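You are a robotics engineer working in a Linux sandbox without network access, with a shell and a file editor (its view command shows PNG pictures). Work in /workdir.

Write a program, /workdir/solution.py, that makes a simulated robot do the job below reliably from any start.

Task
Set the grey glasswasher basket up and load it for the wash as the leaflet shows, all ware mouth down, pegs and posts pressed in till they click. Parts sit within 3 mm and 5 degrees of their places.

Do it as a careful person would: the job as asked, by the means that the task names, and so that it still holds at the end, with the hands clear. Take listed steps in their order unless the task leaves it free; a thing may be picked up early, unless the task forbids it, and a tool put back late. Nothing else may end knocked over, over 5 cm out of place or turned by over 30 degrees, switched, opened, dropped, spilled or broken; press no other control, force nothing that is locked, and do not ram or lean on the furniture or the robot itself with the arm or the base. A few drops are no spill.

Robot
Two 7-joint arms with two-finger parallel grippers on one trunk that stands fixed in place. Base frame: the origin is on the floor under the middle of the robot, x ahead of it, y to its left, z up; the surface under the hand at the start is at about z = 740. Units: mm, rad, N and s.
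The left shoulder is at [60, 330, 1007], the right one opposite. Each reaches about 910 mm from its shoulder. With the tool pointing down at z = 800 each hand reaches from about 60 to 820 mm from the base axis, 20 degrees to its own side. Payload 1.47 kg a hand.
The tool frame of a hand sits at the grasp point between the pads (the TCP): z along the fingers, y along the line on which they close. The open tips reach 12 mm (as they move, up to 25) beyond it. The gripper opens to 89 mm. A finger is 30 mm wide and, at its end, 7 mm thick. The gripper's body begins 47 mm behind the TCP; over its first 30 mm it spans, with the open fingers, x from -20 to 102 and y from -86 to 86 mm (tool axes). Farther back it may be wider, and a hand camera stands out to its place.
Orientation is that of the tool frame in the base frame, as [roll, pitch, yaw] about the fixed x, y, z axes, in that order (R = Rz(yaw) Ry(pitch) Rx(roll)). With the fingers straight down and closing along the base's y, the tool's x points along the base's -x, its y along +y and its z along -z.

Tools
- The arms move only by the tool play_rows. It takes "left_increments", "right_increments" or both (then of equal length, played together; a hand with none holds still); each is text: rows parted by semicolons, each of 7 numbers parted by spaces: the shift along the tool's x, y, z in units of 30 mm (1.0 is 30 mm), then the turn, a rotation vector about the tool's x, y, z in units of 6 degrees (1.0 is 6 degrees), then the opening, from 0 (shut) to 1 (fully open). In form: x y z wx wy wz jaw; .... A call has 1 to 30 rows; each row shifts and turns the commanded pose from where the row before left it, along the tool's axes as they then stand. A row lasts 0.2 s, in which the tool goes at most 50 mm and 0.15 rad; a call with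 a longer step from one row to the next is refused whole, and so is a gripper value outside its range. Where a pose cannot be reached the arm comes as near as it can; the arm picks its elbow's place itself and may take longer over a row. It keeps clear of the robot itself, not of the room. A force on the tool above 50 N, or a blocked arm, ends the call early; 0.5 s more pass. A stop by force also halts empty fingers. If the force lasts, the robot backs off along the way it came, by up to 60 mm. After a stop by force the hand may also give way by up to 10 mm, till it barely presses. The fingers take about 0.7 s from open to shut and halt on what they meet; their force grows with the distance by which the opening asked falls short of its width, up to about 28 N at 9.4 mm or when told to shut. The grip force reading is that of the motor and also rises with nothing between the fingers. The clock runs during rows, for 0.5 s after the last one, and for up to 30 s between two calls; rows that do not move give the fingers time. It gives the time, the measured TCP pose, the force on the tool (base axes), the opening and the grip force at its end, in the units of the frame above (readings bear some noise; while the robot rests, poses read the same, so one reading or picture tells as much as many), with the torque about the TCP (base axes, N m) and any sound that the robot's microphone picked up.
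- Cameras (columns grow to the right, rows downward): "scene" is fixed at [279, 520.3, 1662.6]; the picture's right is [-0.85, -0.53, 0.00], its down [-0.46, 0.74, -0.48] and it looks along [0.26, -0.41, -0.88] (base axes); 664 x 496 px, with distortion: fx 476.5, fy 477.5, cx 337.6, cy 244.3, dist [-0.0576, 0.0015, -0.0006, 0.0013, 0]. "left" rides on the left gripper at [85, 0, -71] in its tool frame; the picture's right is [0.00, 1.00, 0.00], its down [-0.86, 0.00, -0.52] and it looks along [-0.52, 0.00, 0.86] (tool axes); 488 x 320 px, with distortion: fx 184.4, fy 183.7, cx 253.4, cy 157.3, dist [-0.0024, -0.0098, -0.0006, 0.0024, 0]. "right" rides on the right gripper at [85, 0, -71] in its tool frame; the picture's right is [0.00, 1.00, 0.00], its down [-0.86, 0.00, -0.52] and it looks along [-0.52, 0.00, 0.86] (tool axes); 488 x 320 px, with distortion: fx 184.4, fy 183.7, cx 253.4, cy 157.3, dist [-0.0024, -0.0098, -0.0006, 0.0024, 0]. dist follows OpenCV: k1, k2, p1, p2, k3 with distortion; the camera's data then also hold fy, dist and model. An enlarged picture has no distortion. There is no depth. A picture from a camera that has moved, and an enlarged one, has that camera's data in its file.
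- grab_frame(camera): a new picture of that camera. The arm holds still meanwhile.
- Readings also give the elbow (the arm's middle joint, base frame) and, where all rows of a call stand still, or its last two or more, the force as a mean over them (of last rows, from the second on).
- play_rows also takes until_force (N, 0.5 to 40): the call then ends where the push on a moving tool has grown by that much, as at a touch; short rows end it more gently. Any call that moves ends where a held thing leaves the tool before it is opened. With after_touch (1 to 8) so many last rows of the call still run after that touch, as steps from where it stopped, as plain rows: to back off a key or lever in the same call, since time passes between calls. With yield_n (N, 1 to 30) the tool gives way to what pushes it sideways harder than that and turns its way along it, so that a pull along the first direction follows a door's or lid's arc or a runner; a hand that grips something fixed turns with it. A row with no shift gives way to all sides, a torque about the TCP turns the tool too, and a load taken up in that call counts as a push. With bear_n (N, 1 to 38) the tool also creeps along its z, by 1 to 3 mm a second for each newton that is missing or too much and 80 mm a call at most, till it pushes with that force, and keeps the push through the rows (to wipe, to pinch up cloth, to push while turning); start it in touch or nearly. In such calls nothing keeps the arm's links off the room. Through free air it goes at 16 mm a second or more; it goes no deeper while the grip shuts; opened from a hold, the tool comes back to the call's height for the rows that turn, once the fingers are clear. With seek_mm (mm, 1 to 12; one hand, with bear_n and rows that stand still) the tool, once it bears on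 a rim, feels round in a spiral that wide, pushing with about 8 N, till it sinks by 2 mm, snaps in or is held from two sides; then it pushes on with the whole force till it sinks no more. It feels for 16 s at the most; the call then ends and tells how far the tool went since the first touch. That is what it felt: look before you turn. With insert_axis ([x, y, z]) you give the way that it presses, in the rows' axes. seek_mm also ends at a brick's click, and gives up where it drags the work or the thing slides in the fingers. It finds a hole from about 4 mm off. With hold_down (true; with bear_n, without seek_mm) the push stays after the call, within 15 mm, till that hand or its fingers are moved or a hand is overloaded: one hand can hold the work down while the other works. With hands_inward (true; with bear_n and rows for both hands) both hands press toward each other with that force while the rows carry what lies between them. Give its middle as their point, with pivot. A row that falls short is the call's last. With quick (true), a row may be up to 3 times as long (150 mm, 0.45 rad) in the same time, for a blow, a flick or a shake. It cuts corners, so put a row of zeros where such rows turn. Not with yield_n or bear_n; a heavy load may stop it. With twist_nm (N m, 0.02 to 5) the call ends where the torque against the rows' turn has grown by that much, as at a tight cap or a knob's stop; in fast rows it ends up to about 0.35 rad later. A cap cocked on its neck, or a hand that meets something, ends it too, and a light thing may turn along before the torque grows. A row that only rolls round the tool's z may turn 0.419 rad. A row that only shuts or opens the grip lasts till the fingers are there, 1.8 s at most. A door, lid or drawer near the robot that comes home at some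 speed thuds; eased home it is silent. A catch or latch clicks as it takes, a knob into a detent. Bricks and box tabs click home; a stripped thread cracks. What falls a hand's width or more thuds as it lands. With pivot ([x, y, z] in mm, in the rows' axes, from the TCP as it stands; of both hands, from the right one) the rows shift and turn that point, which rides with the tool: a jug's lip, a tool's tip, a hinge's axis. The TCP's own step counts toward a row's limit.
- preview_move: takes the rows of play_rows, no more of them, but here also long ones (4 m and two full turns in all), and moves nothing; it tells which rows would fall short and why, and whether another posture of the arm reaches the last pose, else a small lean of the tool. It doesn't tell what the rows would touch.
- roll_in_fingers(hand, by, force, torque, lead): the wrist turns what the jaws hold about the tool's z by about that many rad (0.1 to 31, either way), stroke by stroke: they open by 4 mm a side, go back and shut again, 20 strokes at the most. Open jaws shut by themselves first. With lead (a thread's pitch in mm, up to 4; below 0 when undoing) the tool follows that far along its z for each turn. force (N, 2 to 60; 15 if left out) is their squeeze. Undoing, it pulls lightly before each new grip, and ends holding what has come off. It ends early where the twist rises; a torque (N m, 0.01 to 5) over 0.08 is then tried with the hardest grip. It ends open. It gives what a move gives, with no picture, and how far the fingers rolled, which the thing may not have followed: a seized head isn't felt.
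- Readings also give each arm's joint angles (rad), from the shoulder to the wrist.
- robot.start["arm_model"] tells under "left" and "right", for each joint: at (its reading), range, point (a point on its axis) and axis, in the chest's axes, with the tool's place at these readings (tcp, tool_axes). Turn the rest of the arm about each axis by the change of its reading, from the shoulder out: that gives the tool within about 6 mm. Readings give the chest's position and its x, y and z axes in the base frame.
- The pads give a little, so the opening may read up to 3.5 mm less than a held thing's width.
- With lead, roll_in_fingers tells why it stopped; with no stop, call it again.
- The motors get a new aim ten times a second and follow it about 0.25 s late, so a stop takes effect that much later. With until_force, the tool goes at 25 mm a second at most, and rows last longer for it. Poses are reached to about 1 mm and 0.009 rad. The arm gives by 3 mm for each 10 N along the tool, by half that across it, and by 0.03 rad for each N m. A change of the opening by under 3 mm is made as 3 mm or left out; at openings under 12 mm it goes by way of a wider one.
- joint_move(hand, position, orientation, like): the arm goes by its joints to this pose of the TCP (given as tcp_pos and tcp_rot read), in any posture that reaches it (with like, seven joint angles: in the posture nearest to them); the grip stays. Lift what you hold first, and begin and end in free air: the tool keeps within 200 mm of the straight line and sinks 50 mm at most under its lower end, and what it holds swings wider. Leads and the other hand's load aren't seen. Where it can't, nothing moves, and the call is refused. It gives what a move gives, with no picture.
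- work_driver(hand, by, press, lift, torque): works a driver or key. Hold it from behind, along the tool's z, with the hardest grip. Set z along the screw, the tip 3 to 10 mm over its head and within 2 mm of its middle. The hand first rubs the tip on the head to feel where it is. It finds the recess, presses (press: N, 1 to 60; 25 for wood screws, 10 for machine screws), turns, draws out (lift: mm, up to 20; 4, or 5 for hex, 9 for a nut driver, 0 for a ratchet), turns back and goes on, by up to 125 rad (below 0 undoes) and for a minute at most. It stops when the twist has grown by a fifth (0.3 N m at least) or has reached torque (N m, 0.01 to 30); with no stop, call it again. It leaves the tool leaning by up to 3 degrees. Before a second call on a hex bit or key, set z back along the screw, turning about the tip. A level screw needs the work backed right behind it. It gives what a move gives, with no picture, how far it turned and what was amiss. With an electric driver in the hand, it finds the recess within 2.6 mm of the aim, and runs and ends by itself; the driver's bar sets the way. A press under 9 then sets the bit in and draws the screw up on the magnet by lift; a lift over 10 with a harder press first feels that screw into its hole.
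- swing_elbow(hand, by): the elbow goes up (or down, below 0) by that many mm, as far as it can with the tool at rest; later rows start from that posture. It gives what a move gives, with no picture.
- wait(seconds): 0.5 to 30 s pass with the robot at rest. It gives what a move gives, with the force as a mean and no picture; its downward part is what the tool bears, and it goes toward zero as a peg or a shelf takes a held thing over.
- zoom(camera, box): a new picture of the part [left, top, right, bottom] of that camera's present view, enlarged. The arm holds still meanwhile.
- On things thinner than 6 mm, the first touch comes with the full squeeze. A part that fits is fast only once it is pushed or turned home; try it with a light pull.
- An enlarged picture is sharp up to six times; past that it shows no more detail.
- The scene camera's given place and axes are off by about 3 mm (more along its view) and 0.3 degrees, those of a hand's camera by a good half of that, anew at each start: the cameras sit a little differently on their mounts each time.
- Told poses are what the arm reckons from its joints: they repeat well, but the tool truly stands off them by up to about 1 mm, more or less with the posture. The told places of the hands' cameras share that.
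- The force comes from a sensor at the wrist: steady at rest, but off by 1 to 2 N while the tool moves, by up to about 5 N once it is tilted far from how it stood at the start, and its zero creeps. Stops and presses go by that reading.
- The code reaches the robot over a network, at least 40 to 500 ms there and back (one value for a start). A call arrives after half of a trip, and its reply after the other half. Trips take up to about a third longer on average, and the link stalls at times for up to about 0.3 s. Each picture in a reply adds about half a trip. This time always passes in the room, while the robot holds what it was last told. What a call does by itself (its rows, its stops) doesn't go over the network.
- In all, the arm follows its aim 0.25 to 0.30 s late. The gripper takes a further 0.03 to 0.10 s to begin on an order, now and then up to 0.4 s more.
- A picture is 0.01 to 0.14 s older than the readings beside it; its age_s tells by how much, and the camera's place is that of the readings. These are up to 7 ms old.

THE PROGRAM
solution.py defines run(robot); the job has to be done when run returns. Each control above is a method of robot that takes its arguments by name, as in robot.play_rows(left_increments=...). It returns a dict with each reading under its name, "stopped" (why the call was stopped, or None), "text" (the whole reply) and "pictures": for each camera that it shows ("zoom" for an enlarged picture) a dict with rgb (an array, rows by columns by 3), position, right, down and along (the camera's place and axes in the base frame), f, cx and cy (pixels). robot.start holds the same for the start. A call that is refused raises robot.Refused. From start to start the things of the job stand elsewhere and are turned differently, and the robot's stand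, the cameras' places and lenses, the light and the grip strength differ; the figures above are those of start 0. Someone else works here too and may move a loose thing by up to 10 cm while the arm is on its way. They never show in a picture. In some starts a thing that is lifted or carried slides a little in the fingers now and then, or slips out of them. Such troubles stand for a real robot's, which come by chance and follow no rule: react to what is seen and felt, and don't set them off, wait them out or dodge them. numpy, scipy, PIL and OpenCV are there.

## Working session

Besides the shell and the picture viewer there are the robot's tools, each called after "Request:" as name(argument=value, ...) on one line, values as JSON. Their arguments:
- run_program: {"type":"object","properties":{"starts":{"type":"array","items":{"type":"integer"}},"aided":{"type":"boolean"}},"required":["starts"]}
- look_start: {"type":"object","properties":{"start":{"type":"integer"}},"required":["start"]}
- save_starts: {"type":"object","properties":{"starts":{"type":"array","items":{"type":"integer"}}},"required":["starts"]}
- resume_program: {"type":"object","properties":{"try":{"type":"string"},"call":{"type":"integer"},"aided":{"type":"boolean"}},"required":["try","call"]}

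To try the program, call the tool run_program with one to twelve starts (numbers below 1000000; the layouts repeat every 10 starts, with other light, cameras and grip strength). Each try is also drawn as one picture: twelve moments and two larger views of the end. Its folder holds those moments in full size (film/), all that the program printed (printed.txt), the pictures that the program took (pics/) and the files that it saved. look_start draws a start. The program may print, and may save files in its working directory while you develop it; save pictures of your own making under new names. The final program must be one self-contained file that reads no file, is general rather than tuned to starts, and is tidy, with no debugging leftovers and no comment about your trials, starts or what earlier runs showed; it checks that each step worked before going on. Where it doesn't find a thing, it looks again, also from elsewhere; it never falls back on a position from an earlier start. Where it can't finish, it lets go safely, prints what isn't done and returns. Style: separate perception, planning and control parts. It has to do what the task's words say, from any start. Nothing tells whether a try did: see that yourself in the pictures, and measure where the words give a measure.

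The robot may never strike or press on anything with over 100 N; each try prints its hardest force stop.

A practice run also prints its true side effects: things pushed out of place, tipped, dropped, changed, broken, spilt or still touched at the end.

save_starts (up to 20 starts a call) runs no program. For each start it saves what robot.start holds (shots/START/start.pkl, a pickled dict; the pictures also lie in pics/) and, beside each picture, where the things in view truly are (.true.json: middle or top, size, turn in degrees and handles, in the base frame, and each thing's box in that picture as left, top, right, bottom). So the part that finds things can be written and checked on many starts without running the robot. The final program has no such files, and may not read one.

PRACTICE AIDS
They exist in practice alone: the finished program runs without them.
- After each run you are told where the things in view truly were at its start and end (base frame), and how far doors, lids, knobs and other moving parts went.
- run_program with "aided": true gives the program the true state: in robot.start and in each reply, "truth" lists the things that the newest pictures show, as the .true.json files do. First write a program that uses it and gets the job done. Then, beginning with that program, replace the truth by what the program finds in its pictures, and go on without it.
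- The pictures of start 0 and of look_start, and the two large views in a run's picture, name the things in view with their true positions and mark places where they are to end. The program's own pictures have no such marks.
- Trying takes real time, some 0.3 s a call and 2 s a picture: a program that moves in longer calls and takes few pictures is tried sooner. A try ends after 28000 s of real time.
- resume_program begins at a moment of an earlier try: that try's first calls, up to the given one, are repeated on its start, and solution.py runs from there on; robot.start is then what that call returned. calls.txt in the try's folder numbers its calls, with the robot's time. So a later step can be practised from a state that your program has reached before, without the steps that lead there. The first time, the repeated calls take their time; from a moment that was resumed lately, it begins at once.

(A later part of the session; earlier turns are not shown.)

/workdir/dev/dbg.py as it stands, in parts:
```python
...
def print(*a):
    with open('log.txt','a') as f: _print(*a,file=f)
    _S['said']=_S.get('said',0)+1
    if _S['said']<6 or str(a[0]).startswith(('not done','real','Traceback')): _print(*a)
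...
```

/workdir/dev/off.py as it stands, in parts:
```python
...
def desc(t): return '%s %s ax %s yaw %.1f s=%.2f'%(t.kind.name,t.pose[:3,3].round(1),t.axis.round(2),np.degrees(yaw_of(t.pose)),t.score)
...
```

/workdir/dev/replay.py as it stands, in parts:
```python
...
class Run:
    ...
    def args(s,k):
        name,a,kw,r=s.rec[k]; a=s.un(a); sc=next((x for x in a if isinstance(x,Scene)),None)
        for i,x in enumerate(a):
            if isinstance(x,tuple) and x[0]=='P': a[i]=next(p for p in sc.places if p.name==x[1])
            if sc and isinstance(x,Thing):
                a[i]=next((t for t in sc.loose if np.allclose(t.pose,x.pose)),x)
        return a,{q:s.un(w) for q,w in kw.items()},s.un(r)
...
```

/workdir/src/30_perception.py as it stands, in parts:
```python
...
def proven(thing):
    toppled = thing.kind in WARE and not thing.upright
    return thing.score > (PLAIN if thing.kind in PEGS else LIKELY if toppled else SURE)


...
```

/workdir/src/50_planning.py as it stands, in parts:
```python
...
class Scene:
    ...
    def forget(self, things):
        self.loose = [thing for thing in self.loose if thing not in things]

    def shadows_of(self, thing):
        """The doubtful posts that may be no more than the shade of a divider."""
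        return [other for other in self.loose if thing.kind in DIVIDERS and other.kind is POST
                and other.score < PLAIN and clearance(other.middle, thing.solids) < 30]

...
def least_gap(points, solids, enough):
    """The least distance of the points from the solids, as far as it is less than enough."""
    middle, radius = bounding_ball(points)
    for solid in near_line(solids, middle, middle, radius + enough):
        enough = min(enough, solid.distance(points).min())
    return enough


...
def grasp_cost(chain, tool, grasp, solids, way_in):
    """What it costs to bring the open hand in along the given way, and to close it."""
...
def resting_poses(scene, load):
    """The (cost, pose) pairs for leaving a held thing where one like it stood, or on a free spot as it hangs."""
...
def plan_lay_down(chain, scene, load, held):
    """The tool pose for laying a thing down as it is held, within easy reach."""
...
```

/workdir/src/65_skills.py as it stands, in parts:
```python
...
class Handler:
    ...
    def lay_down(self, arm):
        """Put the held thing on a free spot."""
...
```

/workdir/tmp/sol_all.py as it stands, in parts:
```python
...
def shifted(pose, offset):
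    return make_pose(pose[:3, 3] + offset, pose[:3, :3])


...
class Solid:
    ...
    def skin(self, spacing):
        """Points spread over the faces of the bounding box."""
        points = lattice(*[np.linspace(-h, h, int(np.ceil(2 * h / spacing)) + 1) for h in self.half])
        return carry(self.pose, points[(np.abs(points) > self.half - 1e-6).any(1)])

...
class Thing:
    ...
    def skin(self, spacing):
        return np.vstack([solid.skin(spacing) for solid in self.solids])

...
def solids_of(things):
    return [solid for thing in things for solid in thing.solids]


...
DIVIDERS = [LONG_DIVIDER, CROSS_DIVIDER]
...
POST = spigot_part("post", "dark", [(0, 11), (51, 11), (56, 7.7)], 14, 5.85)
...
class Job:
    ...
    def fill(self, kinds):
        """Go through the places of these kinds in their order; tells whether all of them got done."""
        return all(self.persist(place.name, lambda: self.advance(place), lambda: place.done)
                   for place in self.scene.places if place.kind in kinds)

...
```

```bash
cd /workdir; cat src/50_planning.py
```

```text
# =============================================================================
# Planning: the scene, grasps, views and routes
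# =============================================================================

MOST_LEEWAY = 2.9       # just under the task's 3 mm


@dataclass(eq=False)
class Place:
    """Where the leaflet wants a thing."""
    name: str
    kind: Kind
    pose: np.ndarray        # in the basket's frame
    entry: float            # how far over its seat the thing is free of the basket
    thing: Thing = None     # what has been put there, in the basket's frame
    clicked: bool = False
    tries: int = 0
    leeway: float = 2.0     # how far off the thing may seem and still be left as it is

    @property
    def error(self):
        """By what distance and angle the thing is off."""
        target = Thing(self.kind, nearest_twin(Thing(self.kind, self.pose), self.thing.pose))
        return float(np.linalg.norm(target.middle - self.thing.middle)), pose_gap(target.pose, self.thing.pose)[1]

    @property
    def done(self):
        if self.clicked or self.thing is None or self.thing.score < GLIMPSED:
            return self.clicked
        distance, angle = self.error
        if self.kind.stem:
            return distance < 1.5 and self.tries > 1
        return distance < self.leeway and angle < 4 * DEG


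def leaflet_places():
    """The places in the order of the leaflet's steps."""
    places = [Place(f"{name} long divider", LONG_DIVIDER, make_pose((x, 0, 4), turn(Z * np.pi / 2)), 42)
              for name, x in (("far", 35), ("near", -35))]
    places += [Place(f"{name} cross divider", CROSS_DIVIDER, make_pose((0, y, 4)), 46)
               for name, y in (("left", 37), ("right", -37))]
    places += [Place(kind.name, kind, make_pose((x, y, 0)), 12) for kind, (x, y) in zip(PEGS, PEG_SOCKETS)]
    places += [Place(f"{name} {kind.name}", kind, make_pose((x, y, -BASKET_DEPTH)), 46)
               for kind, x in zip(WARE, (70, 0, -70)) for name, y in (("right", -74), ("middle", 0), ("left", 74))]
    places += [Place(f"{name} post", POST, make_pose((x, y, 0)), 14)
               for name, (x, y) in zip(("far left", "far right", "near left", "near right"), POST_SOCKETS)]
    return places


class Scene:
    """What is known of the table and the things on it."""

    def __init__(self):
        self.basket = None
        self.holder = None
        self.fixtures = []      # solids of the leaflet and other bystanders
        self.loose = []
        self.places = leaflet_places()
        self.vacated = []       # things as they stood before they were picked up
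        self.misses = []        # spots where a look or a grasp came to nothing
        self.failed_tools = []  # tool poses at which a step went wrong

    @property
    def table(self):
        return self.basket.pose[2, 3] - BASKET_HEIGHT if self.basket else TABLE_GUESS

    @property
    def placed(self):
        return [place.thing.at(self.basket.pose) for place in self.places if place.thing]

    @property
    def inside(self):
        """The space in and over the basket."""
        return Solid.box((-114, 114), (-120, 120), (-BASKET_HEIGHT, 60)).at(self.basket.pose)

    @property
    def skyline(self):
        """The height of the basket with its load."""
        return max(solid.top for solid in solids_of([self.basket] + self.placed))

    def floor_under(self, point):
        on_holder = self.holder and self.holder.solids[0].distance(np.array([*point[:2], self.table + 3])) < 0
        return self.table + HOLDER_HEIGHT * bool(on_holder)

    def admits(self, thing):
        """Whether a round thing could truly be there, and not in the table, the basket or its load."""
        radii = spine(thing.kind)[1]
        gaps = clearance(core(thing), solids_of([self.basket] + self.placed)) - radii
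        return gaps.min() > -5.5 and (core(thing)[:, 2] - radii).min() > self.table - 8

    def seat(self, place):
        return self.basket.pose @ place.pose

    def missing(self, kind):
        return sum(place.kind is kind and not place.thing for place in self.places)

    def next_place(self, kind):
        return next((place for place in self.places if place.kind is kind and not place.thing), None)

    def place_under(self, thing):
        """The empty place into which the thing may have fallen."""
        place = self.next_place(thing.kind)
        return place if place and np.linalg.norm((self.seat(place) - thing.pose)[:2, 3]) < 12 else None

    def forget(self, things):
        self.loose = [thing for thing in self.loose if thing not in things]

    def shadows_of(self, thing):
        """The doubtful posts that may be no more than the shade of a divider."""
        return [other for other in self.loose if thing.kind in DIVIDERS and other.kind is POST
                and other.score < PLAIN and clearance(other.middle, thing.solids) < 30]

    def misses_at(self, point):
        return sum(np.linalg.norm(spot - point) < 25 for spot in self.misses)

    def promise(self, thing):
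        """How well worth while it is to go for this thing; ware that has fallen on the basket comes first."""
        urgent = thing.kind in WARE and proven(thing) and clearance(thing.middle, [self.inside]) < 20
        return thing.score + 0.45 * urgent - 0.3 * self.misses_at(thing.middle)

    def risk(self, tool):
        """The extra cost of a tool pose that is like those at which a step went wrong."""
        near = [other for other in self.failed_tools if np.linalg.norm((other - tool)[:3, 3]) < 8]
        return 2 * sum(pose_gap(other, tool)[1] < 0.4 for other in near)

    def variant(self, without=(), finished=False):
        """The scene as it would be without some loose things, or with all places filled."""
        scene = copy.copy(self)
        scene.forget(without)
        if finished:
            scene.places = [replace(place, thing=Thing(place.kind, place.pose)) for place in self.places]
        return scene

    def span(self, xs, ys):
        """Ranges of x and y, given relative to the basket."""
        return np.add(xs, self.basket.pose[0, 3]), np.add(ys, self.basket.pose[1, 3])

    def solids(self, without=None):
        """Everything that a hand may run into, or that may hide something."""
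        if self.basket is None:
            return []
        things = [self.basket] + [self.holder] * (self.holder is not None)
        things += [thing for thing in self.loose if thing.score > SURE or proven(thing)]
        things += [place.thing.at(self.basket.pose) for place in self.places if place.thing and place is not without]
        top = Solid.box((0, 1500), (-1500, 1500), (self.table - 60, self.table - FLOOR_GIVE))
        return [top] + self.fixtures + [solid for thing in things if thing is not without for solid in thing.solids]


def cheapest(options, extra_cost):
    """The least total cost among (cost, option) pairs, and its option; extra costs are never negative."""
    best = (np.inf, None)
    for cost, option in sorted(options, key=lambda pair: pair[0]):
        if cost >= best[0]:
            break
        cost += extra_cost(option)
        if cost < best[0]:
            best = (cost, option)
    return best


def shortfall(value, wanted, least):
    """No cost at the wanted value, a cost of one at the least that will do, and no way below it."""
    return np.inf if value < least else max(0.0, (wanted - value) / (wanted - least))


# --- Room for the hand -------------------------------------------------------

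@lru_cache(maxsize=None)
def finger_points(opening):
    return np.vstack([solid.skin(4.5) for solid in finger_solids(opening)])


@lru_cache(maxsize=None)
def body_points(opening):
    return np.vstack([solid.skin(16) for solid in body_solids(opening) + [CAMERA_SOLID]])


def least_gap(points, solids, enough):
    """The least distance of the points from the solids, as far as it is less than enough."""
    middle, radius = bounding_ball(points)
    for solid in near_line(solids, middle, middle, radius + enough):
        enough = min(enough, solid.distance(points).min())
    return enough


def room(tool, opening, solids, enough=20.0, margin=5.0):
    """The gap that the hand leaves; its body counts as thicker than it is by the margin."""
    opening = round(opening)
    gap = least_gap(carry(tool, finger_points(opening)), solids, enough)
    return gap if gap < 0 else least_gap(carry(tool, body_points(opening)), solids, gap + margin) - margin


def link_room(chain, joints, solids, enough):
    """The gap that the arm leaves between its shoulder and its wrist."""
    return least_gap(chain.link_points(joints), solids, enough + Chain.LINK_RADIUS) - Chain.LINK_RADIUS


def backed(tool, distance):
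    return shifted(tool, -distance * tool[:3, 2])


def reach_cost(chain, tool, other_arm=()):
    """What it costs the arm to hold the tool so, beside the solids of the other arm."""
    cost = 0.6 * shortfall(chain.slack(tool), 15, 0)
    joints = chain.posture(tool) if np.isfinite(cost) else None
    if joints is None:
        return np.inf
    if other_arm:
        cost += shortfall(link_room(chain, joints, other_arm, 45), 45, 12)
    return cost + 0.04 * joints[6] ** 2 + 0.05 * joints[4] ** 2 + max(0.0, 0.6 - joints[5])


def lean_cost(tool):
    """Prefers a hand that points down and closes level."""
    return 1.5 * np.arccos(np.clip(-tool[2, 2], -1, 1)) ** 2 + 6 * tool[2, 1] ** 2


# --- Grasps ------------------------------------------------------------------

@dataclass(eq=False)
class Grasp:
    tool: np.ndarray        # the tool's pose in the thing's frame
    width: float
    cost: float
    play: float = 12.0      # by how much the jaws open wider
    rough: bool = False     # whether the thing turns as the jaws close

    @property
    def opening(self):
        return min(self.width + self.play, FULL_OPENING)

    def spun(self, angle):
        return replace(self, tool=make_pose(axes=turn(Z * angle)) @ self.tool)


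def top_grasps(kind):
    """Grasps from above, as fit for putting the thing in its place."""
    if kind.profile is None:
        half = kind.solids[0].half[0]
        return [Grasp(make_pose((along, 0, -depth), turn(X * lean * DEG) @ pointing_down(0, pitch * DEG))
                      @ make_pose((0, 0, -tip_reach(3))), 3.0,
                      (along / 70) ** 2 + (pitch / 30) ** 2 + abs(lean) / 2 + (20 - depth) / 20, 16.0)
                for along in np.linspace(20 - half, half - 20, 7) for pitch in (0, -12, 12, -24, 24)
                for lean, depth in ((0, 20), (-3, 15), (3, 15), (-6, 12), (6, 12), (-10, 10), (10, 10))]
    grasps = []
    for cover, cost in {22: ((17, 0), (13, 0.4)), 56: ((28, 0), (20, 0.4))}.get(kind.height, ((24, 0), (17, 0.5))):
        width = 2 * kind.radius_at(kind.height - cover)
        for pitch in np.array([0, -12, 12, -24, 24, -36, 36]) * DEG:
            tool = make_pose(Z * (kind.height - cover), pointing_down(0, pitch))
            tool = tool @ make_pose((-8 * np.sin(pitch), 0, -tip_reach(width)))
            grasps += [Grasp(tool, width, cost + 2 * pitch ** 2 + extra, play) for play, extra in ((12, 0), (7, 0.5))]
    return grasps


def side_grasps(kind):
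    """Grasps across a round thing that lies on its side, near its foot where that may be."""
    grasps = []
    for pitch, sense in itertools.product(np.arange(-60, 61, 15) * DEG, (1, -1)):
        axes = np.column_stack([sense * Z, sense * Y, -X]) @ turn(Y * pitch)
        for on_stem in ([False, True] if kind.stem and abs(pitch) < 20 * DEG else [False]):
            width = 2 * (kind.stem[1] if on_stem else kind.radius)
            pad = lattice(np.linspace(-14.5, 14.5, 30), [0], tip_reach(width) - np.arange(37)) @ axes.T
            for depth in {3.5, kind.radius * 0.55, min(kind.radius - 3, 14)}:
                offset = -depth - pad[:, 0].min()
                touching = pad[np.abs(pad[:, 0] + offset) < 0.8, 2]
                foot = -kind.stem[0] + 1.5 if on_stem else 0
                if on_stem:
                    shifts = [-3.5 - pad[np.abs(pad[:, 0] + offset) < kind.radius, 2].max()]
                else:
                    shifts = np.r_[7, np.arange(14, kind.height + 15, 8)] - touching.max()
                for shift in shifts:
                    ends = np.clip([touching.min() + shift, touching.max() + shift], foot, kind.height - 4)
                    cost = 0.8 * shortfall(np.ptp(ends), min(kind.height / 3, 16), 5.5) + max(0, 6 - depth) / 5
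                    cost += (0.02 * max(0, abs(ends.mean() - 0.4 * kind.height) - 12)) ** 2 + 0.15 * (sense < 0)
                    if np.isfinite(cost):
                        across = width if on_stem else 2 * kind.radius_at(ends[0])
                        grasps += [Grasp(make_pose((offset, 0, shift), axes), across, cost + extra, play)
                                   for play, extra in ((13, 0), (6, 0.5))]
    return grasps


def end_grasps(kind):
    """Grasps of a peg or post by its two ends, which leave the hand free to lean."""
    if not kind.stem:
        return []
    width = kind.height + kind.stem[0]
    return [Grasp(make_pose(Z * (kind.height - width / 2), np.column_stack([-sense * Y, sense * Z, -X]))
                  @ make_pose((aside, 0, 4.5 - tip_reach(width))), width, 0.8 + extra, play)
            for aside in (0, -10, 10) for sense in (1, -1) for play, extra in ((12, 0), (6, 0.5))]


def edge_grasps(alongs):
    """Grasps of a divider by its two long edges, at these distances from its middle."""
    level, grasps = make_pose(-Z * DIVIDER_HEIGHT / 2, np.column_stack([X, -Z, Y])), []
    for along, depth, roll, spin in lattice(alongs, (9, 4, 1.5, -0.7), (0, -14, 14, -28, 28), (0, np.pi)):
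        width = DIVIDER_HEIGHT * np.cos(roll * DEG) + 3 * abs(np.sin(roll * DEG))
        sink = depth + DIVIDER_HEIGHT / 2 * abs(np.sin(roll * DEG)) - tip_reach(width)
        tool = level @ make_pose(X * along, turn(X * roll * DEG) @ turn(Z * spin)) @ make_pose(Z * sink)
        cost = (along / 50) ** 2 + (9 - depth) / 10 + (roll / 18) ** 2
        grasps += [Grasp(tool, width, cost + extra, play) for play, extra in ((12, 0), (6, 0.5))]
    return grasps


def rough_grasps(thing):
    """Grasps askew of a peg or post that lies; they serve only to move it out of a tight spot."""
    kind, grasps = thing.kind, []
    pad = lattice(np.linspace(-14.5, 14.5, 30), [0], tip_reach(2 * kind.radius) - np.arange(37))
    for yaw, pitch in lattice(np.arange(0, 360, 15), np.arange(-54, 55, 6)) * DEG:
        level, lean = make_pose(thing.middle, pointing_down(yaw)), turn(Y * pitch)
        between_jaws, leaning = carry(inverse(level) @ thing.pose, np.vstack(kind.pieces))[:, 1], pad @ lean.T
        width, middle = np.ptp(between_jaws), (between_jaws.min() + between_jaws.max()) / 2
        sink = kind.radius - 2 - leaning[:, 2].max()
        touching = leaning[np.abs(leaning[:, 2] + sink) < 0.8, 0]
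        askew = np.sin(2 * angle_between(thing.axis, level[:3, 1])) ** 2
< truncated lines 315-340 >
...5 if grasp.rough else 5)
    if gap < 0.8 or chain.slack(shifted(tool, way_in)) < -8:
        return np.inf
    return 1.5 * shortfall(gap, 4, 0.8) + reach_cost(chain, tool)


def plan_place(chain, scene, place, grasp):
    """The cost and the tool pose for seating a thing that is held so."""
    seat, solids = scene.seat(place), scene.solids(place)
    tools = [seat @ grasp.spun(spin).tool for spin in spins(place.kind)]
    options = [(0.6 * shortfall(chain.slack(tool), 15, 0) + 0.1 * (1 - tool[0, 0]), tool) for tool in tools]
    return cheapest([(cost, tool) for cost, tool in options if tool[2, 2] < -0.6],
                    lambda tool: scene.risk(tool) + grasp_cost(chain, tool, grasp, solids, Z * (place.entry + 10)))


def placing_grasps(chain, scene, place):
    """The grasps from above with which this arm can seat the thing, with that cost added."""
    grasps = []
    for grasp in sorted(top_grasps(place.kind), key=lambda grasp: grasp.cost):
        if place.kind.profile is not None and grasps and grasp.cost > min(other.cost for other in grasps) + 0.9:
            break
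        grasp.cost += plan_place(chain, scene, place, grasp)[0]
        if np.isfinite(grasp.cost):
            grasps.append(grasp)
    return grasps


def takeovers(held, grasps, kind):
    """The (cost, grasp) pairs with which the other hand finds room beside the hand that holds a thing."""
    giver = [solid.at(held.tool) for solid in finger_solids(held.width)] + hand_solids(held.tool, held.opening)
    crosswise = yaw_of(held.tool @ make_pose(axes=turn(Z * np.pi / 2))) * (kind not in DIVIDERS)
    pairs = []
    for grasp in grasps:
        for spun in (grasp.spun(spin) for spin in spins(kind, 30) + crosswise):
            gap = least_gap(carry(spun.tool, finger_points(round(spun.width))), giver, 4)
            if gap > 1:
                apart = least_gap(carry(spun.tool, body_points(round(spun.opening))), giver, 30)
                pairs.append((spun.cost + shortfall(gap, 4, 1) + shortfall(apart, 30, 12), spun))
    return [(cost, grasp) for cost, grasp in pairs if np.isfinite(cost)]


HANDOVER_COST = 1.5
DETOUR_COST = 5.0
ROUGH_COST = 8.0


def plan_pick(chain, other_chain, scene, thing, place):
    """The cost and the grasp for picking a thing up on its way to its place.

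    A thing that stands is taken from above and goes straight there. One that
    lies is taken across and handed over. Where that can't be done, it is taken
    in any way, to be laid down at a better spot.
    """
    kind, scene = thing.kind, scene.variant([thing])
    solids = scene.solids()
    direct = placing_grasps(chain, scene, place) if thing.axis[2] > 0.3 else []
    if kind in DIVIDERS:
        indirect = [] if thing.upright else edge_grasps((0, -25, 25, -60, 60))
    else:
        indirect = side_grasps(kind) + end_grasps(kind)
    onward = placing_grasps(other_chain, scene, place) if indirect else []
    options = []
    for grasp in direct + indirect:
        for spun in (grasp.spun(spin) for spin in spins(kind, 10)):
            tool = thing.pose @ spun.tool
            if tool[2, 2] < -0.45 and chain.slack(tool) > 0:
                cost = spun.cost + lean_cost(tool) + 0.1 * (1 - tool[0, 0]) + HANDOVER_COST * (grasp not in direct)
                options.append((cost, (spun, grasp)))
    known = {}

    def extra_cost(option):
        spun, grasp = option
        tool = thing.pose @ spun.tool
        cost = scene.risk(tool) + grasp_cost(chain, tool, spun, solids, -APPROACH * tool[:3, 2])
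        if np.isfinite(cost) and grasp not in direct:
            if grasp not in known:
                known[grasp] = min([cost for cost, _ in takeovers(grasp, onward, kind)] + [DETOUR_COST])
            cost += known[grasp]
        return cost

    cost, option = cheapest(options, extra_cost)
    plans = [(cost, option and option[0])]
    if cost > ROUGH_COST and kind.stem and abs(thing.axis[2]) < 0.35:
        plans.append(plan_tight_pick(chain, scene, thing, rough_grasps(thing)))
    if cost > ROUGH_COST and kind in DIVIDERS and not thing.upright:
        plans.append(plan_tight_pick(chain, scene, thing, edge_grasps(np.arange(-80, 81, 2.5))))
    return min(plans, key=lambda plan: plan[0])


def plan_tight_pick(chain, scene, thing, grasps):
    """The cost and the best of these grasps for getting a thing out of a tight spot, whatever comes after."""
    solids, tools = scene.solids(), {grasp: thing.pose @ grasp.tool for grasp in grasps}
    options = [(ROUGH_COST + grasp.cost + lean_cost(tool), grasp)
               for grasp, tool in tools.items() if tool[2, 2] < -0.45 and chain.slack(tool) > 0]
    return cheapest(options, lambda grasp: scene.risk(tools[grasp])
                    + grasp_cost(chain, tools[grasp], grasp, solids, -APPROACH * tools[grasp][:3, 2]))


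def plan_handover(giver, taker, scene, place, held):
    """The thing's pose for passing it between the hands, and the taker's grasp; None if there is no way.

    The best spot is on the parts' side of the basket, well in from the table's edge.
    """
    pairs = sorted(takeovers(held, placing_grasps(taker, scene, place), place.kind), key=lambda pair: pair[0])[:24]
    solids = scene.solids()
    towards = np.sign(taker.shoulder[1])
    best_spot = scene.basket.pose[:3, 3] + (20, -220, -BASKET_HEIGHT)
    options = []
    for x, y, height in lattice((0, -75, -150), (0, 100, 220, 340), (150, 210)):
        for lean, heading in lattice((30, 50, 70), (60, 90, 120, 150)) * DEG:
            axis = turn(Z * towards * heading) @ turn(Y * lean) @ Z
            level = make_pose(best_spot + (x, y, height), axes_along(axis, Z))
            for spin in spins(place.kind, 30) - np.arctan2(*-held.tool[1::-1, 2]):
                pose = level @ make_pose(axes=turn(Z * spin))
                if (pose @ held.tool)[2, 2] < -0.3:
                    cost = height / 300 - x / 250 + y / 400 + abs(heading - 100 * DEG) / 3
                    cost += 0.3 * (lean_cost(pose @ held.tool) + 1.5 * lean ** 2)
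                    options += [(cost + more, (pose, grasp)) for more, grasp in pairs]
    known = {}

    def hand_cost(chain, tool, opening, other_arm=()):
        cost = shortfall(room(tool, opening, solids, 40), 40, 20)
        return cost + reach_cost(chain, tool, other_arm) if np.isfinite(cost) else cost

    def giving(pose):
        tool = pose @ held.tool
        cost = hand_cost(giver, tool, held.opening)
        return cost, giver.link_solids(giver.posture(tool)) if np.isfinite(cost) else None

    def extra_cost(option):
        pose, grasp = option
        if id(pose) not in known:
            known[id(pose)] = giving(pose)
        cost, links = known[id(pose)]
        tool = pose @ grasp.tool
        if links is None or room(backed(tool, APPROACH / 2), grasp.opening, links, 30) < 30:
            return np.inf
        cost += hand_cost(taker, tool, grasp.opening, links + hand_solids(pose @ held.tool, held.opening))
        return cost + scene.risk(tool)

    return cheapest(options, extra_cost)[1]


def resting_poses(scene, load):
    """The (cost, pose) pairs for leaving a held thing where one like it stood, or on a free spot as it hangs."""
    kind = load.kind
    pairs = [(0.0, thing.pose @ make_pose(axes=turn(Z * spin))) for thing in scene.vacated for spin in spins(kind, 30)
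             if not kind.stem and (thing.kind is kind or thing.kind in WARE and kind in WARE)]
    spots = list(carry(scene.basket.pose, lattice((-170, -140), np.arange(-90, 91, 45), [-BASKET_HEIGHT])))
    if scene.holder:
        spots += list(carry(scene.holder.pose, lattice(np.arange(25, 126, 25), (-25, 0, 25), [0])))
    axis = load.pose[:3, 1] if kind in DIVIDERS else load.axis
    level = np.copysign(Z, axis[2]) if kind in DIVIDERS or abs(axis[2]) > 0.7 else unit(axis * (1, 1, 0))
    axes = turn(unit(np.cross(axis, level)) * angle_between(axis, level)) @ load.pose[:3, :3]
    for spot in spots:
        solids = [solid for solid in scene.solids() if solid.top > spot[2] + 3]
        for yaw in np.arange(0, 360, 30) * DEG:
            pose = make_pose(spot, turn(Z * yaw) @ axes)
            points = carry(pose, np.vstack(kind.pieces))
            pose = shifted(pose, spot - (*points[:, :2].mean(0), points[:, 2].min()))
            cost = shortfall(least_gap(Thing(kind, pose).skin(6), solids, 30), 30, 8)
            pairs.append((cost + (spot[2] < scene.table + 2) + 0.2 * abs(pose[1, 2]), pose))
    return pairs


def plan_lay_down(chain, scene, load, held):
    """The tool pose for laying a thing down as it is held, within easy reach."""
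    solids, things = scene.solids(), solids_of(thing for thing in scene.loose if proven(thing))
    options = []
    for cost, pose in resting_poses(scene, load):
        laid, tool = Thing(load.kind, pose), pose @ held.tool
        if least_gap(laid.skin(12), things, 2) > 1:
            options.append((cost + 0.1 * lean_cost(tool) + 2 * scene.misses_at(laid.middle), tool))
    return cheapest(options, lambda tool: scene.risk(tool)
                    + grasp_cost(chain, shifted(tool, 1.5 * Z), held, solids, 60 * Z))[1]


# --- Views and routes --------------------------------------------------------

SIGHT_LINE = unit([-0.42, 0, 0.9])     # in the tool frame, from the camera out over the fingertips


def plan_view(chain, tool, opening, solids, other_arm, points, distance, direction_cost, screens, barred):
    """A tool pose from which its camera sees the points, given the cost of each line of sight.

    The screens may hide the points; poses like the barred ones are left out.
    """
    target = points.mean(0)
    sight_axes = axes_along(SIGHT_LINE)
    options = []
    for direction in -spread_directions(range(0, 76, 15), 20 * DEG):
        seen = np.ones(len(points), bool)
        for solid in screens:
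            seen &= ~solid.hides(target - distance * direction, points)
        cost = direction_cost(direction) + 3 * (1 - seen.mean())
        for yaw in np.arange(0, 360, 30) * DEG:
            axes = axes_along(direction, turn(Z * yaw) @ X) @ sight_axes.T
            turning = np.linalg.norm(rotvec_of(tool[:3, :3].T @ axes))
            for farther in (1, 1.25, 1.6):
                pose = make_pose(target - farther * distance * direction - axes @ CAMERA_PLACE, axes)
                if chain.slack(pose) > 0 and pose[2, 2] < -0.1:
                    options.append((cost + 0.1 * lean_cost(pose) + 0.1 * turning + 2 * (farther - 1), pose))

    def extra_cost(pose):
        if any(way < 90 and angle < 0.7 for way, angle in (pose_gap(pose, other) for other in barred)):
            return np.inf
        cost = shortfall(room(pose, opening, solids + other_arm, 45), 45, 25)
        return cost + reach_cost(chain, pose, other_arm) if np.isfinite(cost) else cost

    return cheapest(options, extra_cost)[1]


def side_view(load, tool):
    """The cost of each line of sight for watching a held thing: low, and across that of the hand's own camera."""
    if load.kind.profile is None:
        return lambda direction: 3 * (0.7 - min(abs(direction @ tool[:3, 1]), 0.7)) + 0.5 * (direction[2] + 0.5) ** 2
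    return lambda direction: 3 * (0.65 - min(abs(direction @ tool[:3, 1]), 0.65)) ** 2 + 3 * (direction[2] + 0.4) ** 2


def within_reach(chain, tool):
    """The pose, drawn towards the shoulder if the arm would fall short of it."""
    inward = unit((chain.shoulder - tool[:3, 3]) * (1, 1, 0))
    return shifted(tool, inward * 1.1 * max(0.0, -4 - chain.slack(tool)))


class Router:
    """Finds a way for one arm, with what it holds, clear of the things and of the other arm."""

    AMPLE = np.array([15.0, 35.0, 15.0])    # hand to things, hand to the other arm, links to the other arm
    BARE = np.array([2.0, 8.0, 2.0])
    DODGES = ((0, 0), (90, 0), (0, 120), (180, 0), (0, 260), (120, 150))    # back, and to the arm's own side

    def __init__(self, chain, joints, opening, held, solids, other_arm):
        self.chain, self.joints, self.opening = chain, joints, opening
        self.solids, self.other_arm = solids, other_arm
        self.cargo = held.skin(8) if held else finger_points(round(opening))
        self.extent = np.vstack([self.cargo, body_points(round(opening))])
        self.least_height = CARRYING_HEIGHT if held else SAFE_HEIGHT

    def gaps(self, tool, joints):
        hand = [least_gap(carry(tool, self.cargo), solids, room(tool, self.opening, solids, enough))
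                for solids, enough in zip((self.solids, self.other_arm), self.AMPLE)]
        return np.array(hand + [link_room(self.chain, joints, self.other_arm, self.AMPLE[2])])

    def lifted(self, tool, height):
        return shifted(tool, Z * max(0.0, height - carry(tool, self.extent)[:, 2].min()))

    def dodged(self, tool, back, aside):
        side = np.sign(self.chain.shoulder[1])
        aside = np.clip(REST[1] - side * tool[1, 3], 0, aside)
        return shifted(tool, side * aside * Y - back * tool[:3, 2] * (1, 1, 0))

    def route(self, start, goal, extra_roll, height, dodge):
        first, last = self.dodged(start, *dodge), self.dodged(goal, *dodge)
        corners = [start, first, self.lifted(first, height), self.lifted(last, height), last, goal]
        poses = []
        for leg, (a, b) in enumerate(zip(corners, corners[1:])):
            if leg == 2:
                poses += [self.lifted(pose, height) for pose in blend(a, b, 0.14, 38, extra_roll, eased=True)]
            elif pose_gap(a, b)[0] > 1:
                poses += blend(a, b, 0.14, 30, eased=True)
        return [within_reach(self.chain, pose) for pose in poses[:-1]] + [goal]

    def lack(self, poses, wanted):
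        """By how much the way falls short of the wanted gaps; endless if it can't be gone."""
        lack, floor = 0.0, np.minimum(wanted, self.BARE)
        for pose, joints in zip(poses, self.chain.track(self.joints, poses)):
            gaps = self.gaps(pose, joints)
            if (gaps < floor).any() or joints[3] > max(Chain.MOST_FOLDED, self.joints[3]):
                return np.inf
            lack = max(lack, *(wanted - gaps))
        return lack

    def plan(self, start, goal, table):
        """Tool poses, one to a row, that lead up, across and down to the goal; None if there is no way."""
        wanted = self.gaps(start, self.joints)
        wanted[:2] = np.minimum(wanted, self.gaps(goal, self.joints))[:2]
        extra_roll = self.chain.winding(self.joints, start, goal)
        distance, angle = pose_gap(start, goal)
        heights = [-np.inf] if distance + 60 * (angle + abs(extra_roll)) < 130 else []
        heights += [table + self.least_height + 35 * k for k in range(5)]
        best = (np.inf, None)
        for dodge, height in itertools.product(self.DODGES, heights):
            poses = self.route(start, goal, extra_roll, height, dodge)
            best = min(best, (self.lack(poses, wanted - (2, 2, 4)), poses), key=lambda pair: pair[0])
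            if best[0] == 0:
                break
        return best[1]
```

```bash
cd /workdir; cat dev/replay.py; cat dev/build.sh; cat dev/ed.py; cat dev/inj.py dev/i2.py
```

```text
from off import *
KINDS={k.name:k for k in [BASKET,HOLDER,LONG_DIVIDER,CROSS_DIVIDER,POST]+PEGS+WARE}
class Run:
    def __init__(s,name):
        s.root='/workdir/runs/%s/'%name; s.start=pickle.load(open(s.root+'start.pkl','rb'))
        try: s.rec=pickle.load(open(s.root+'rec.pkl','rb'))[0]
        except Exception: s.rec=None
        s.chains={k:Chain(s.start,k) for k in('left','right')}; s.cache={}
    def view(s,n,eye=None):
        d=pickle.load(open(s.root+'v/%d.pkl'%n,'rb')); v=View.__new__(View); v.__dict__.update(d)
        v.rgb=v.rgb.astype(np.float32); v.blockers=[Solid(*b) for b in v.blockers]; v._images={}
        if eye is not None: v.eye=eye
        return v
    def un(s,x):
        if isinstance(x,list): return [s.un(y) for y in x]
        if isinstance(x,tuple):
            t=x[0]
            if t=='T': return Thing(KINDS[x[1]],x[2],x[3])
            if t=='S': return Solid(*x[1:])
            if t=='V': return s.view(x[1],x[2])
            if t=='K': return KINDS.get(x[1])
            if t=='G': return Grasp(*x[1:])
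            if t=='C': return s.chains[x[1]]
            if t=='P': return x
            if t=='Sc':
                sc=Scene(); sc.basket,sc.holder,sc.fixtures,sc.loose=map(s.un,x[1:5])
                for p,t in zip(sc.places,x[5]): p.thing=s.un(t)
                if len(x)>6: sc.vacated,sc.misses,sc.failed_tools=s.un(x[7]),x[8],x[9]
                return sc
        return x
    def args(s,k):
        name,a,kw,r=s.rec[k]; a=s.un(a); sc=next((x for x in a if isinstance(x,Scene)),None)
        for i,x in enumerate(a):
            if isinstance(x,tuple) and x[0]=='P': a[i]=next(p for p in sc.places if p.name==x[1])
            if sc and isinstance(x,Thing):
                a[i]=next((t for t in sc.loose if np.allclose(t.pose,x.pose)),x)
        return a,{q:s.un(w) for q,w in kw.items()},s.un(r)
    def call(s,k):
        a,kw,r=s.args(k); return getattr(sol_all,s.rec[k][0])(*a,**kw)
    def states(s): return pickle.load(open(s.root+'states.pkl','rb'))
#!/bin/bash
cd /workdir; cat src/*.py "$@" > solution.py; python -m pyflakes solution.py 2>/dev/null; python -c "import solution"
def sub(path,old,new):
    path='/workdir/src/'+path if '/' not in path else path
    s=open(path).read(); assert s.count(old)==1,(path,old,s.count(old)); open(path,'w').write(s.replace(old,new))
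def between(path,a,b,new):
    path='/workdir/src/'+path if '/' not in path else path
    s=open(path).read(); i=s.index(a); j=s.index(b,i+1) if b else len(s); open(path,'w').write(s[:i]+new+s[j:])
G,T,P,K,L,C,S,J='10_geometry.py 20_things.py 30_perception.py 40_kinematics.py 50_planning.py 60_control.py 65_skills.py 70_job.py'.split()

# ---- drop injection (development only) ----
_I={'left':None,'place':None}
_play0=Arm.play
def _playi(self,poses,**opt):
    if self.held and _I['left'] is not None and poses:
        if 'until_force' in opt or _I['left']>=len(poses) or len(poses)<3:
            _I['left']=max(0,_I['left']-len(poses)*('until_force' not in opt or opt['until_force']>10))
        else:
            k=_I['left']; _I['left']=None; part=poses[:k+3]
            while len(part)>30: _play0(self,part[:20]); part=part[20:]; k-=20
            (key,text),=self.rows(part).items(); rows=text.split(';'); w=min(1,(self.opening+20)/FULL_OPENING)
            rows=[r if i<k else ' '.join(r.split()[:6]+['%.4f'%w]) for i,r in enumerate(rows)]
            self.rig.call('play_rows',**{key:';'.join(rows)}); self.aim=self.pose; self.jaw=w*FULL_OPENING
            load,self.held=self.load,None; self.set_jaw(0)
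            _log('INJECT',_d(load)); raise Slipped('has slipped from the fingers',load)
    return _play0(self,poses,**opt)
Arm.play=_playi
_adv1=Job.advance
def _ai(self,place):
    if 'rng' not in _I: _I['rng']=np.random.default_rng(int(self.rig.robot.start['pictures']['scene']['rgb'].sum()))
    if place is not _I['place']:
        _I['place']=place; _I['n']=0; r=_I['rng']
        _I['left']=int(r.integers(6,42)) if r.random()<INJ(place) and not place.thing else None
    _I['n']+=1
    def skip(why):
        _log('SKIP',place.name,why,'truth:',[(k,v) for k,v in _I.get('truth',{}).items() if place.kind.name.split()[-1] in k[0]])
        if place.kind in DIVIDERS: raise SystemError('stuck at '+place.name)
        place.thing,place.clicked=Thing(place.kind,place.pose),True
    if _I['n']>INJ_TRIES: return skip('stuck')
    try: return _adv1(self,place)
    except Lost: skip('lost')
Job.advance=_ai
_call1=Rig.call
def _ct(self,control,**k):
    r=_call1(self,control,**k)
    if r.get('truth') and control in('zoom','grab_frame'):
        _I.setdefault('all',[]).append((_S['calls'],_S['pic']+1,r['truth']))
        if _S['calls']%10==0: _pk.dump(_I['all'],open('truth.pkl','wb'))
    return r
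Rig.call=_ct
INJ=lambda place: 0 if place.kind in DIVIDERS else 0.35 if place.kind in WARE else 0.45
INJ_TRIES=12
```

```bash
cd /workdir/dev; cat > e9.py <<'EOF'
from replay import *
r=Run('027_start45')
a,kw,res=r.args(34)
chain,scene,load,held=a
print([desc(t) for t in scene.loose if t.kind is POST or t.kind in DIVIDERS])
print('vac',[desc(t) for t in scene.vacated])
for t in scene.vacated: print([desc(x) for x in scene.shadows_of(t)]); scene.forget(scene.shadows_of(t))
print(plan_lay_down(chain,scene,load,held))
solids, things = scene.solids(), solids_of(thing for thing in scene.loose if proven(thing))
for cost,pose in resting_poses(scene,load):
    if np.isfinite(cost):
        laid,tool=Thing(load.kind,pose),pose@held.tool
        print('%.2f'%cost,pose[:3,3].round(0),'gap %.1f'%least_gap(laid.skin(12),things,2),'gc',grasp_cost(chain, shifted(tool, 1.5 * Z), held, solids, 60 * Z))
EOF
PYTHONPATH=.:$PYTHONPATH python e9.py | head -30 | cut -c1-700
```

```text
['cross divider [ 785.7 -183.6  794.2] ax [-0.01  0.    1.  ] yaw 85.1 s=0.79', 'cross divider [ 736.1 -178.8  794.2] ax [-0.  0.  1.] yaw 85.2 s=0.76', 'post [ 854.2 -106.4  752.5] ax [ 0.92  0.39 -0.01] yaw -66.7 s=0.99', 'post [ 458.7 -106.3  752.4] ax [0.09 1.   0.  ] yaw -5.0 s=0.96', 'post [539.  -62.  763.9] ax [-0.1   0.96 -0.24] yaw 7.9 s=0.96', 'post [509.2 128.  751.3] ax [-0.71  0.71  0.  ] yaw 45.1 s=0.94', 'post [ 694.8 -195.6  749.6] ax [0.01 0.99 0.15] yaw 5.1 s=0.73', 'post [ 634.7 -266.5  748.2] ax [0.1  0.98 0.18] yaw -2.9 s=0.69', 'post [ 738.6 -262.6  757.6] ax [ 0.13  0.98 -0.18] yaw -7.9 s=0.57', 'post [777.3 220.6 791.3] ax [ 0.01 -0.98  0.19] yaw 2.1 s=0.48', 'post [
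vac ['long divider [ 636.4 -171.7  794.2] ax [ 0. -0.  1.] yaw 85.3 s=0.96', 'long divider [ 686.1 -175.4  794.5] ax [0. 0. 1.] yaw 85.3 s=0.95']
['post [ 634.7 -266.5  748.2] ax [0.1  0.98 0.18] yaw -2.9 s=0.69', 'post [ 648.5 -123.1  755.3] ax [ 0.07  1.   -0.04] yaw -4.0 s=0.47']
['post [ 694.8 -195.6  749.6] ax [0.01 0.99 0.15] yaw 5.1 s=0.73']
[[   0.08    1.      0.04  682.13]
 [   0.98   -0.08    0.21 -208.95]
 [   0.21    0.02   -0.98  798.69]
 [   0.      0.      0.      1.  ]]
0.00 [ 636. -172.  794.] gap 2.0 gc 0.10083181733477457
0.00 [ 636. -172.  794.] gap 2.0 gc 0.18338679958840484
0.00 [ 686. -175.  795.] gap 2.0 gc 0.09775078229867887
0.00 [ 686. -175.  795.] gap 2.0 gc 0.17410367609726107
```

```bash
cd /workdir; cat > dev/x1.py <<'EOF'
RESUME=('025_start45',81)
def AFTER(job):
    sc=job.scene; h=job.handler; arm=job.rig.right; place=sc.places[1]
    for t in sc.vacated: sc.forget(sc.shadows_of(t))
    h.lay_down(arm)
    job.fill(DIVIDERS)
EOF
dev/build.sh dev/dbg.py dev/x1.py
```

```text
(no output)
```

Request:
resume_program(try="025_start45", call=81)

```text
start 45: the program ran to its end; ended at 483 s after 161 calls; force stops 0; side effects: none; picture: runs/028_start45/film.png
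truly, at the start (base frame, mm): 
truly, at the end (base frame, mm): 
left cross divider: the cross divider lies where it can't be taken
real 324 s, sim 482 s, 1 lines
```

```bash
cd /workdir; grep -v "register\|  \. F" runs/028_start45/log.txt | cut -c1-200 | head -120
```

```text
[  202 #82]  > lay_down right
[  202 #82]   plan_lay_down r0 -> <T [ 682.8 -210.9  798.3] z[ 0.01  0.21 -0.98] x[0.08 0.97 0.21]>  
[  210 #86]     ~ play_rows stopped in row 18 (right hand): the force on the tool changed by as much as was asked; the commanded pose now lies on the row's line, as far along as the tool got
[  212 #87]     ~ play_rows stopped in row 3 (right hand): the force on the tool changed by as much as was asked; the commanded pose now lies on the row's line, as far along as the tool got
[  212 #87]   feel  right [ -0.  -0. -37.] 3 -> 30.20 of 37.0 f3 F=[ 0.4 -0.3  0.7] q=[-0.41  0.87  0.73  1.52 -0.42  0.9  -1.13] (10s)
[  215 #89]  > inspect <long divider [ 686.4 -175.5  794.5] ax[-0.  0.  1.] yaw85.2 s1.00>
[  225 #94]   steady_fit r1 [v1 v2] -> <long divider [ 685.4 -175.6  794. ] ax[-0.  0.  1.] yaw85.2 s0.98>  
[  225 #94]   refit_divider r2 [v1 v2] -> <long divider [ 685.4 -175.6  794. ] ax[-0.  0.  1.] yaw85.2 s0.98>  
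[  225 #94]  plan_pick r3 near long divider -> [0.75 <G p[-35.3   0.    4. ] z[ 0.21 -0.   -0.98] w3.0/19.0 c0.49>]  
[  225 #94]  plan_pick r4 near long divider -> [5.96 <G p[70.3  2.3 10.3] z[-0.41 -0.1  -0.91] w3.0/19.0 c4.93>]  (4s)
[  225 #94]  > pick <long divider [ 685.4 -175.6  794. ] ax[-0.  0.  1.] yaw85.2 s0.98> [v1 v2] <G p[-35.3   0.    4. ] z[ 0.21 -0.   -0.98] w3.0/19.0 c0.49> right
[  238 #97]   fit r5 [v1 v2 v3] -> <long divider [ 685.6 -175.6  794.1] ax[-0.  0.  1.] yaw85.2 s0.98>  
[  238 #97]   support r6 [v3] -> 1.00  
[  246 #101]   feel  right [  0.53   6.2  -29.35] 4 -> 29.79 of 30.0 f4 F=[ 0.  -0.1  0.4] q=[-0.41  0.87  0.72  1.52 -0.42  0.9  -1.14] (2s)
[  247 #102]   take  right -> True w=3.2 F=[ 0.6 -0.4  0.3] (6s)
[  249 #103]   feel  right [ 0.  0. 24.] 4 -> 24.20 of 24.0 f20 F=[-0.2 -0.1 -0.2] q=[-0.42  0.83  0.74  1.51 -0.4   0.94 -1.14] (4s)
[  249 #103]  plan_place r7 near long divider -> [0.15 <T [619.8 113.6 797.7] z[-0.    0.21 -0.98] x[-0.    0.98  0.21]>]  
[  249 #103]  > seat right near long divider <T [619.8 113.6 797.7] z[-0.    0.21 -0.98] x[-0.    0.98  0.21]>
[  262 #109]   find_in_hand r10 [v4 v5] -> <long divider [620.7 147.7 856.6] ax[ 0. -0.  1.] yaw90.2 s0.84>  
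[  266 #114]   find_in_hand r13 [v6 v7] -> <long divider [620.2 150.1 844.2] ax[-0.  0.  1.] yaw89.7 s0.94>  
[  269 #118]   find_in_hand r16 [v8 v9] -> <long divider [620.3 149.7 844.2] ax[ 0.03 -0.    1.  ] yaw90.3 s0.99>  
[  272 #122]   find_in_hand r19 [v10 v11] -> <long divider [620.  149.7 844.4] ax[0. 0. 1.] yaw90.2 s0.90>  
[  275 #123]   feel  right [-0.   -0.   -6.39] 5 -> 7.00 of 6.4 f5 F=[ 0.  -0.1 -0.1] q=[ 0.23  1.03  0.72  1.1  -0.52  1.05 -0.72] (3s)
[  287 #132]   feel  right [ -0.    -0.   -36.69] 5 -> 34.00 of 36.7 f5 F=[-1.4 -0.7  4.7] q=[ 0.24  1.07  0.69  1.13 -0.53  0.97 -0.71] (9s)
[  291 #136]   fit r22 [v12 v13] -> <long divider [620.7 148.9 794.1] ax[0.01 0.   1.  ] yaw89.9 s0.98>  
[  291 #136]   measure  near long divider [v12 v13] -> None ERR [ 0.74 -0.71  0.12] 1.0mm 0.4deg s0.98 clicks 0 
[  297 #138]  > inspect <cross divider [ 785.7 -183.6  794.2] ax[-0.01  0.    1.  ] yaw85.1 s0.79>
[  307 #143]   steady_fit r23 [v14 v15] -> <cross divider [ 785.4 -184.6  794.6] ax[-0.01  0.    1.  ] yaw85.2 s0.87>  
[  307 #143]   refit_divider r24 [v14 v15] -> <cross divider [ 785.4 -184.6  794.6] ax[-0.01  0.    1.  ] yaw85.2 s0.87>  
[  307 #143]  plan_pick r25 left cross divider -> [inf None]  
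[  307 #143]  plan_pick r26 left cross divider -> [inf None]  (2s)
[  307 #143]  plan_pick r27 left cross divider -> [inf None]  
[  307 #143]  plan_pick r28 left cross divider -> [inf None]  (2s)
left cross divider: the cross divider lies where it can't be taken
[  307 #143]  > inspect <cross divider [ 736.1 -178.8  794.2] ax[-0.  0.  1.] yaw85.2 s0.76>
[  319 #147]   steady_fit r29 [v16 v17] -> <cross divider [ 735.5 -180.1  794.2] ax[-0.  0.  1.] yaw85.3 s0.83>  
[  319 #147]   refit_divider r30 [v16 v17] -> <cross divider [ 735.5 -180.1  794.2] ax[-0.  0.  1.] yaw85.3 s0.83>  
[  319 #147]  plan_pick r31 left cross divider -> [3.61 <G p[-61.4  -1.3   9. ] z[ 0.21  0.05 -0.98] w3.0/19.0 c3.34>]  
[  319 #147]  plan_pick r32 left cross divider -> [inf None]  (2s)
[  319 #147]  > pick <cross divider [ 735.5 -180.1  794.2] ax[-0.  0.  1.] yaw85.3 s0.83> [v16 v17] <G p[-61.4  -1.3   9. ] z[ 0.21  0.05 -0.98] w3.0/19.0 c3.34> right
[  327 #150]   fit r33 [v16 v17 v18] -> <cross divider [ 735.5 -180.2  794.2] ax[-0.  0.  1.] yaw85.3 s0.86>  
[  327 #150]   support r34 [v18] -> 0.94  
[  335 #154]   feel  right [ -1.01   6.34 -29.31] 4 -> 30.25 of 30.0 f4 F=[ 0.1 -0.3  0.3] q=[-0.31  1.04  0.67  1.12 -0.38  1.14 -1.24] (3s)
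[  336 #155]   take  right -> True w=2.9 F=[ 0.7 -0.1  0.5] (7s)
[  338 #156]   feel  right [ 0.  0. 24.] 4 -> 24.20 of 24.0 f20 F=[ 0.   0.  -0.1] q=[-0.31  1.01  0.68  1.1  -0.37  1.19 -1.24] (4s)
[  338 #156]  plan_place r35 left cross divider -> [0.75 <T [594.1 185.  803.3] z[ 0.21  0.05 -0.98] x[ 0.98 -0.01  0.21]>]  
[  338 #156]  > seat right left cross divider <T [594.1 185.  803.3] z[ 0.21  0.05 -0.98] x[ 0.98 -0.01  0.21]>
[  348 #161]   find_in_hand r38 [v19 v20] -> <cross divider [654.8 185.4 859.5] ax[ 0.   -0.06  1.  ] yaw0.2 s0.87>  
[  351 #165]   find_in_hand r41 [v21 v22] -> <cross divider [654.8 186.8 848. ] ax[ 0. -0.  1.] yaw0.1 s0.93>  
[  354 #166]   feel  right [-0.   -0.   -5.96] 5 -> 6.40 of 6.0 f5 F=[0.2 0.1 0. ] q=[ 0.7   1.08  0.27  0.77 -0.43  1.19  0.95] (3s)
[  366 #175]     ~ play_rows stopped in row 19 (right hand): the force on the tool changed by as much as was asked; the commanded pose now lies on the row's line, as far along as the tool got
[  366 #175]   feel  right [ -0.    -0.   -37.96] 5 -> 36.10 of 38.0 f5 F=[ 0.1 -0.2  0.4] q=[ 0.7   1.13  0.26  0.83 -0.44  1.09  0.98] (8s)
[  370 #179]   fit r44 [v23 v24] -> <cross divider [655.  186.7 794.1] ax[ 0.   -0.01  1.  ] yaw0.1 s0.90>  
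[  370 #179]   measure  left cross divider [v23 v24] -> None ERR [0.06 0.02 0.06] 0.2mm 0.4deg s0.90 clicks 0 
[  375 #181]  > survey [cross divider] 0
[  409 #197]   support r45 [v25 v26 v27 v28 v29 v30] -> 0.76  
[  409 #197]   find_dividers r46 cross divider [v25 v26 v27 v28 v29 v30] [-410.34  284.66] -> [<cross divider [ 784.7 -184.4  794.2] ax[-0.01  0.    1.  ] yaw84.9 s0.78> <cross divider [657.2 187.7 79
[  409 #197]   support r47 [v25 v26 v27 v28 v29 v30] -> 0.76  
[  409 #197]  > inspect <cross divider [ 785.4 -184.6  794.6] ax[-0.01  0.    1.  ] yaw85.2 s0.87>
[  421 #202]   steady_fit r48 [v31 v32] -> <cross divider [ 784.6 -184.1  794.5] ax[-0.01  0.    1.  ] yaw85.1 s1.00>  
[  421 #202]   refit_divider r49 [v31 v32] -> <cross divider [ 784.6 -184.1  794.5] ax[-0.01  0.    1.  ] yaw85.1 s1.00>  
[  421 #202]  plan_pick r50 right cross divider -> [3.39 <G p[-61.4   1.3   9. ] z[ 0.21 -0.05 -0.98] w3.0/19.0 c2.59>]  
[  421 #202]  plan_pick r51 right cross divider -> [inf None]  (2s)
[  421 #202]  > pick <cross divider [ 784.6 -184.1  794.5] ax[-0.01  0.    1.  ] yaw85.1 s1.00> [v31 v32] <G p[-61.4   1.3   9. ] z[ 0.21 -0.05 -0.98] w3.0/19.0 c2.59> right
[  430 #205]   fit r52 [v31 v32 v33] -> <cross divider [ 784.7 -184.1  794.5] ax[-0.  0.  1.] yaw85.2 s0.97>  
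[  430 #205]   support r53 [v33] -> 0.90  
[  438 #209]   feel  right [  2.18   6.08 -29.3 ] 4 -> 30.71 of 30.0 f4 F=[ 0.3 -0.1  0.5] q=[-0.19  1.12  0.53  0.93 -0.32  1.09 -1.31] (3s)
[  439 #210]   take  right -> True w=2.9 F=[-0.3  0.   0.5] (7s)
[  441 #211]   feel  right [ 0.  0. 24.] 4 -> 23.90 of 24.0 f20 F=[0.3 0.  0. ] q=[-0.19  1.08  0.54  0.92 -0.31  1.13 -1.31] (3s)
[  441 #211]  plan_place r54 right cross divider -> [0.05 <T [594.4 114.1 802.9] z[ 0.2  -0.05 -0.98] x[0.98 0.01 0.2 ]>]  
[  441 #211]  > seat right right cross divider <T [594.4 114.1 802.9] z[ 0.2  -0.05 -0.98] x[0.98 0.01 0.2 ]>
[  451 #216]   find_in_hand r57 [v34 v35] -> <cross divider [656.6 112.4 860.7] ax[-0.   -0.01  1.  ] yaw-0.0 s0.95>  
[  455 #221]   find_in_hand r60 [v36 v37] -> <cross divider [655.1 111.9 848.3] ax[-0.  0.  1.] yaw-0.1 s0.88>  
[  459 #226]   find_in_hand r63 [v38 v39] -> <cross divider [655.2 112.6 848.4] ax[0. 0. 1.] yaw-0.1 s0.90>  
[  462 #227]   feel  right [-0.   -0.   -6.42] 5 -> 7.00 of 6.4 f5 F=[0.1 0.  0.3] q=[ 0.61  0.83  0.22  1.2  -0.4   1.04  0.94] (3s)
[  474 #236]   feel  right [ -0.    -0.   -37.72] 5 -> 35.80 of 37.7 f5 F=[-0.2 -1.3  3.4] q=[ 0.59  0.9   0.24  1.24 -0.45  0.95  0.98] (8s)
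[  478 #240]   fit r66 [v40 v41] -> <cross divider [655.2 112.1 793.8] ax[0.   0.01 1.  ] yaw-0.2 s0.90>  
[  478 #240]   measure  right cross divider [v40 v41] -> None ERR [ 0.2  -0.52 -0.24] 0.9mm 0.8deg s0.90 clicks 0 
real 324 s, sim 482 s, 1 lines
```

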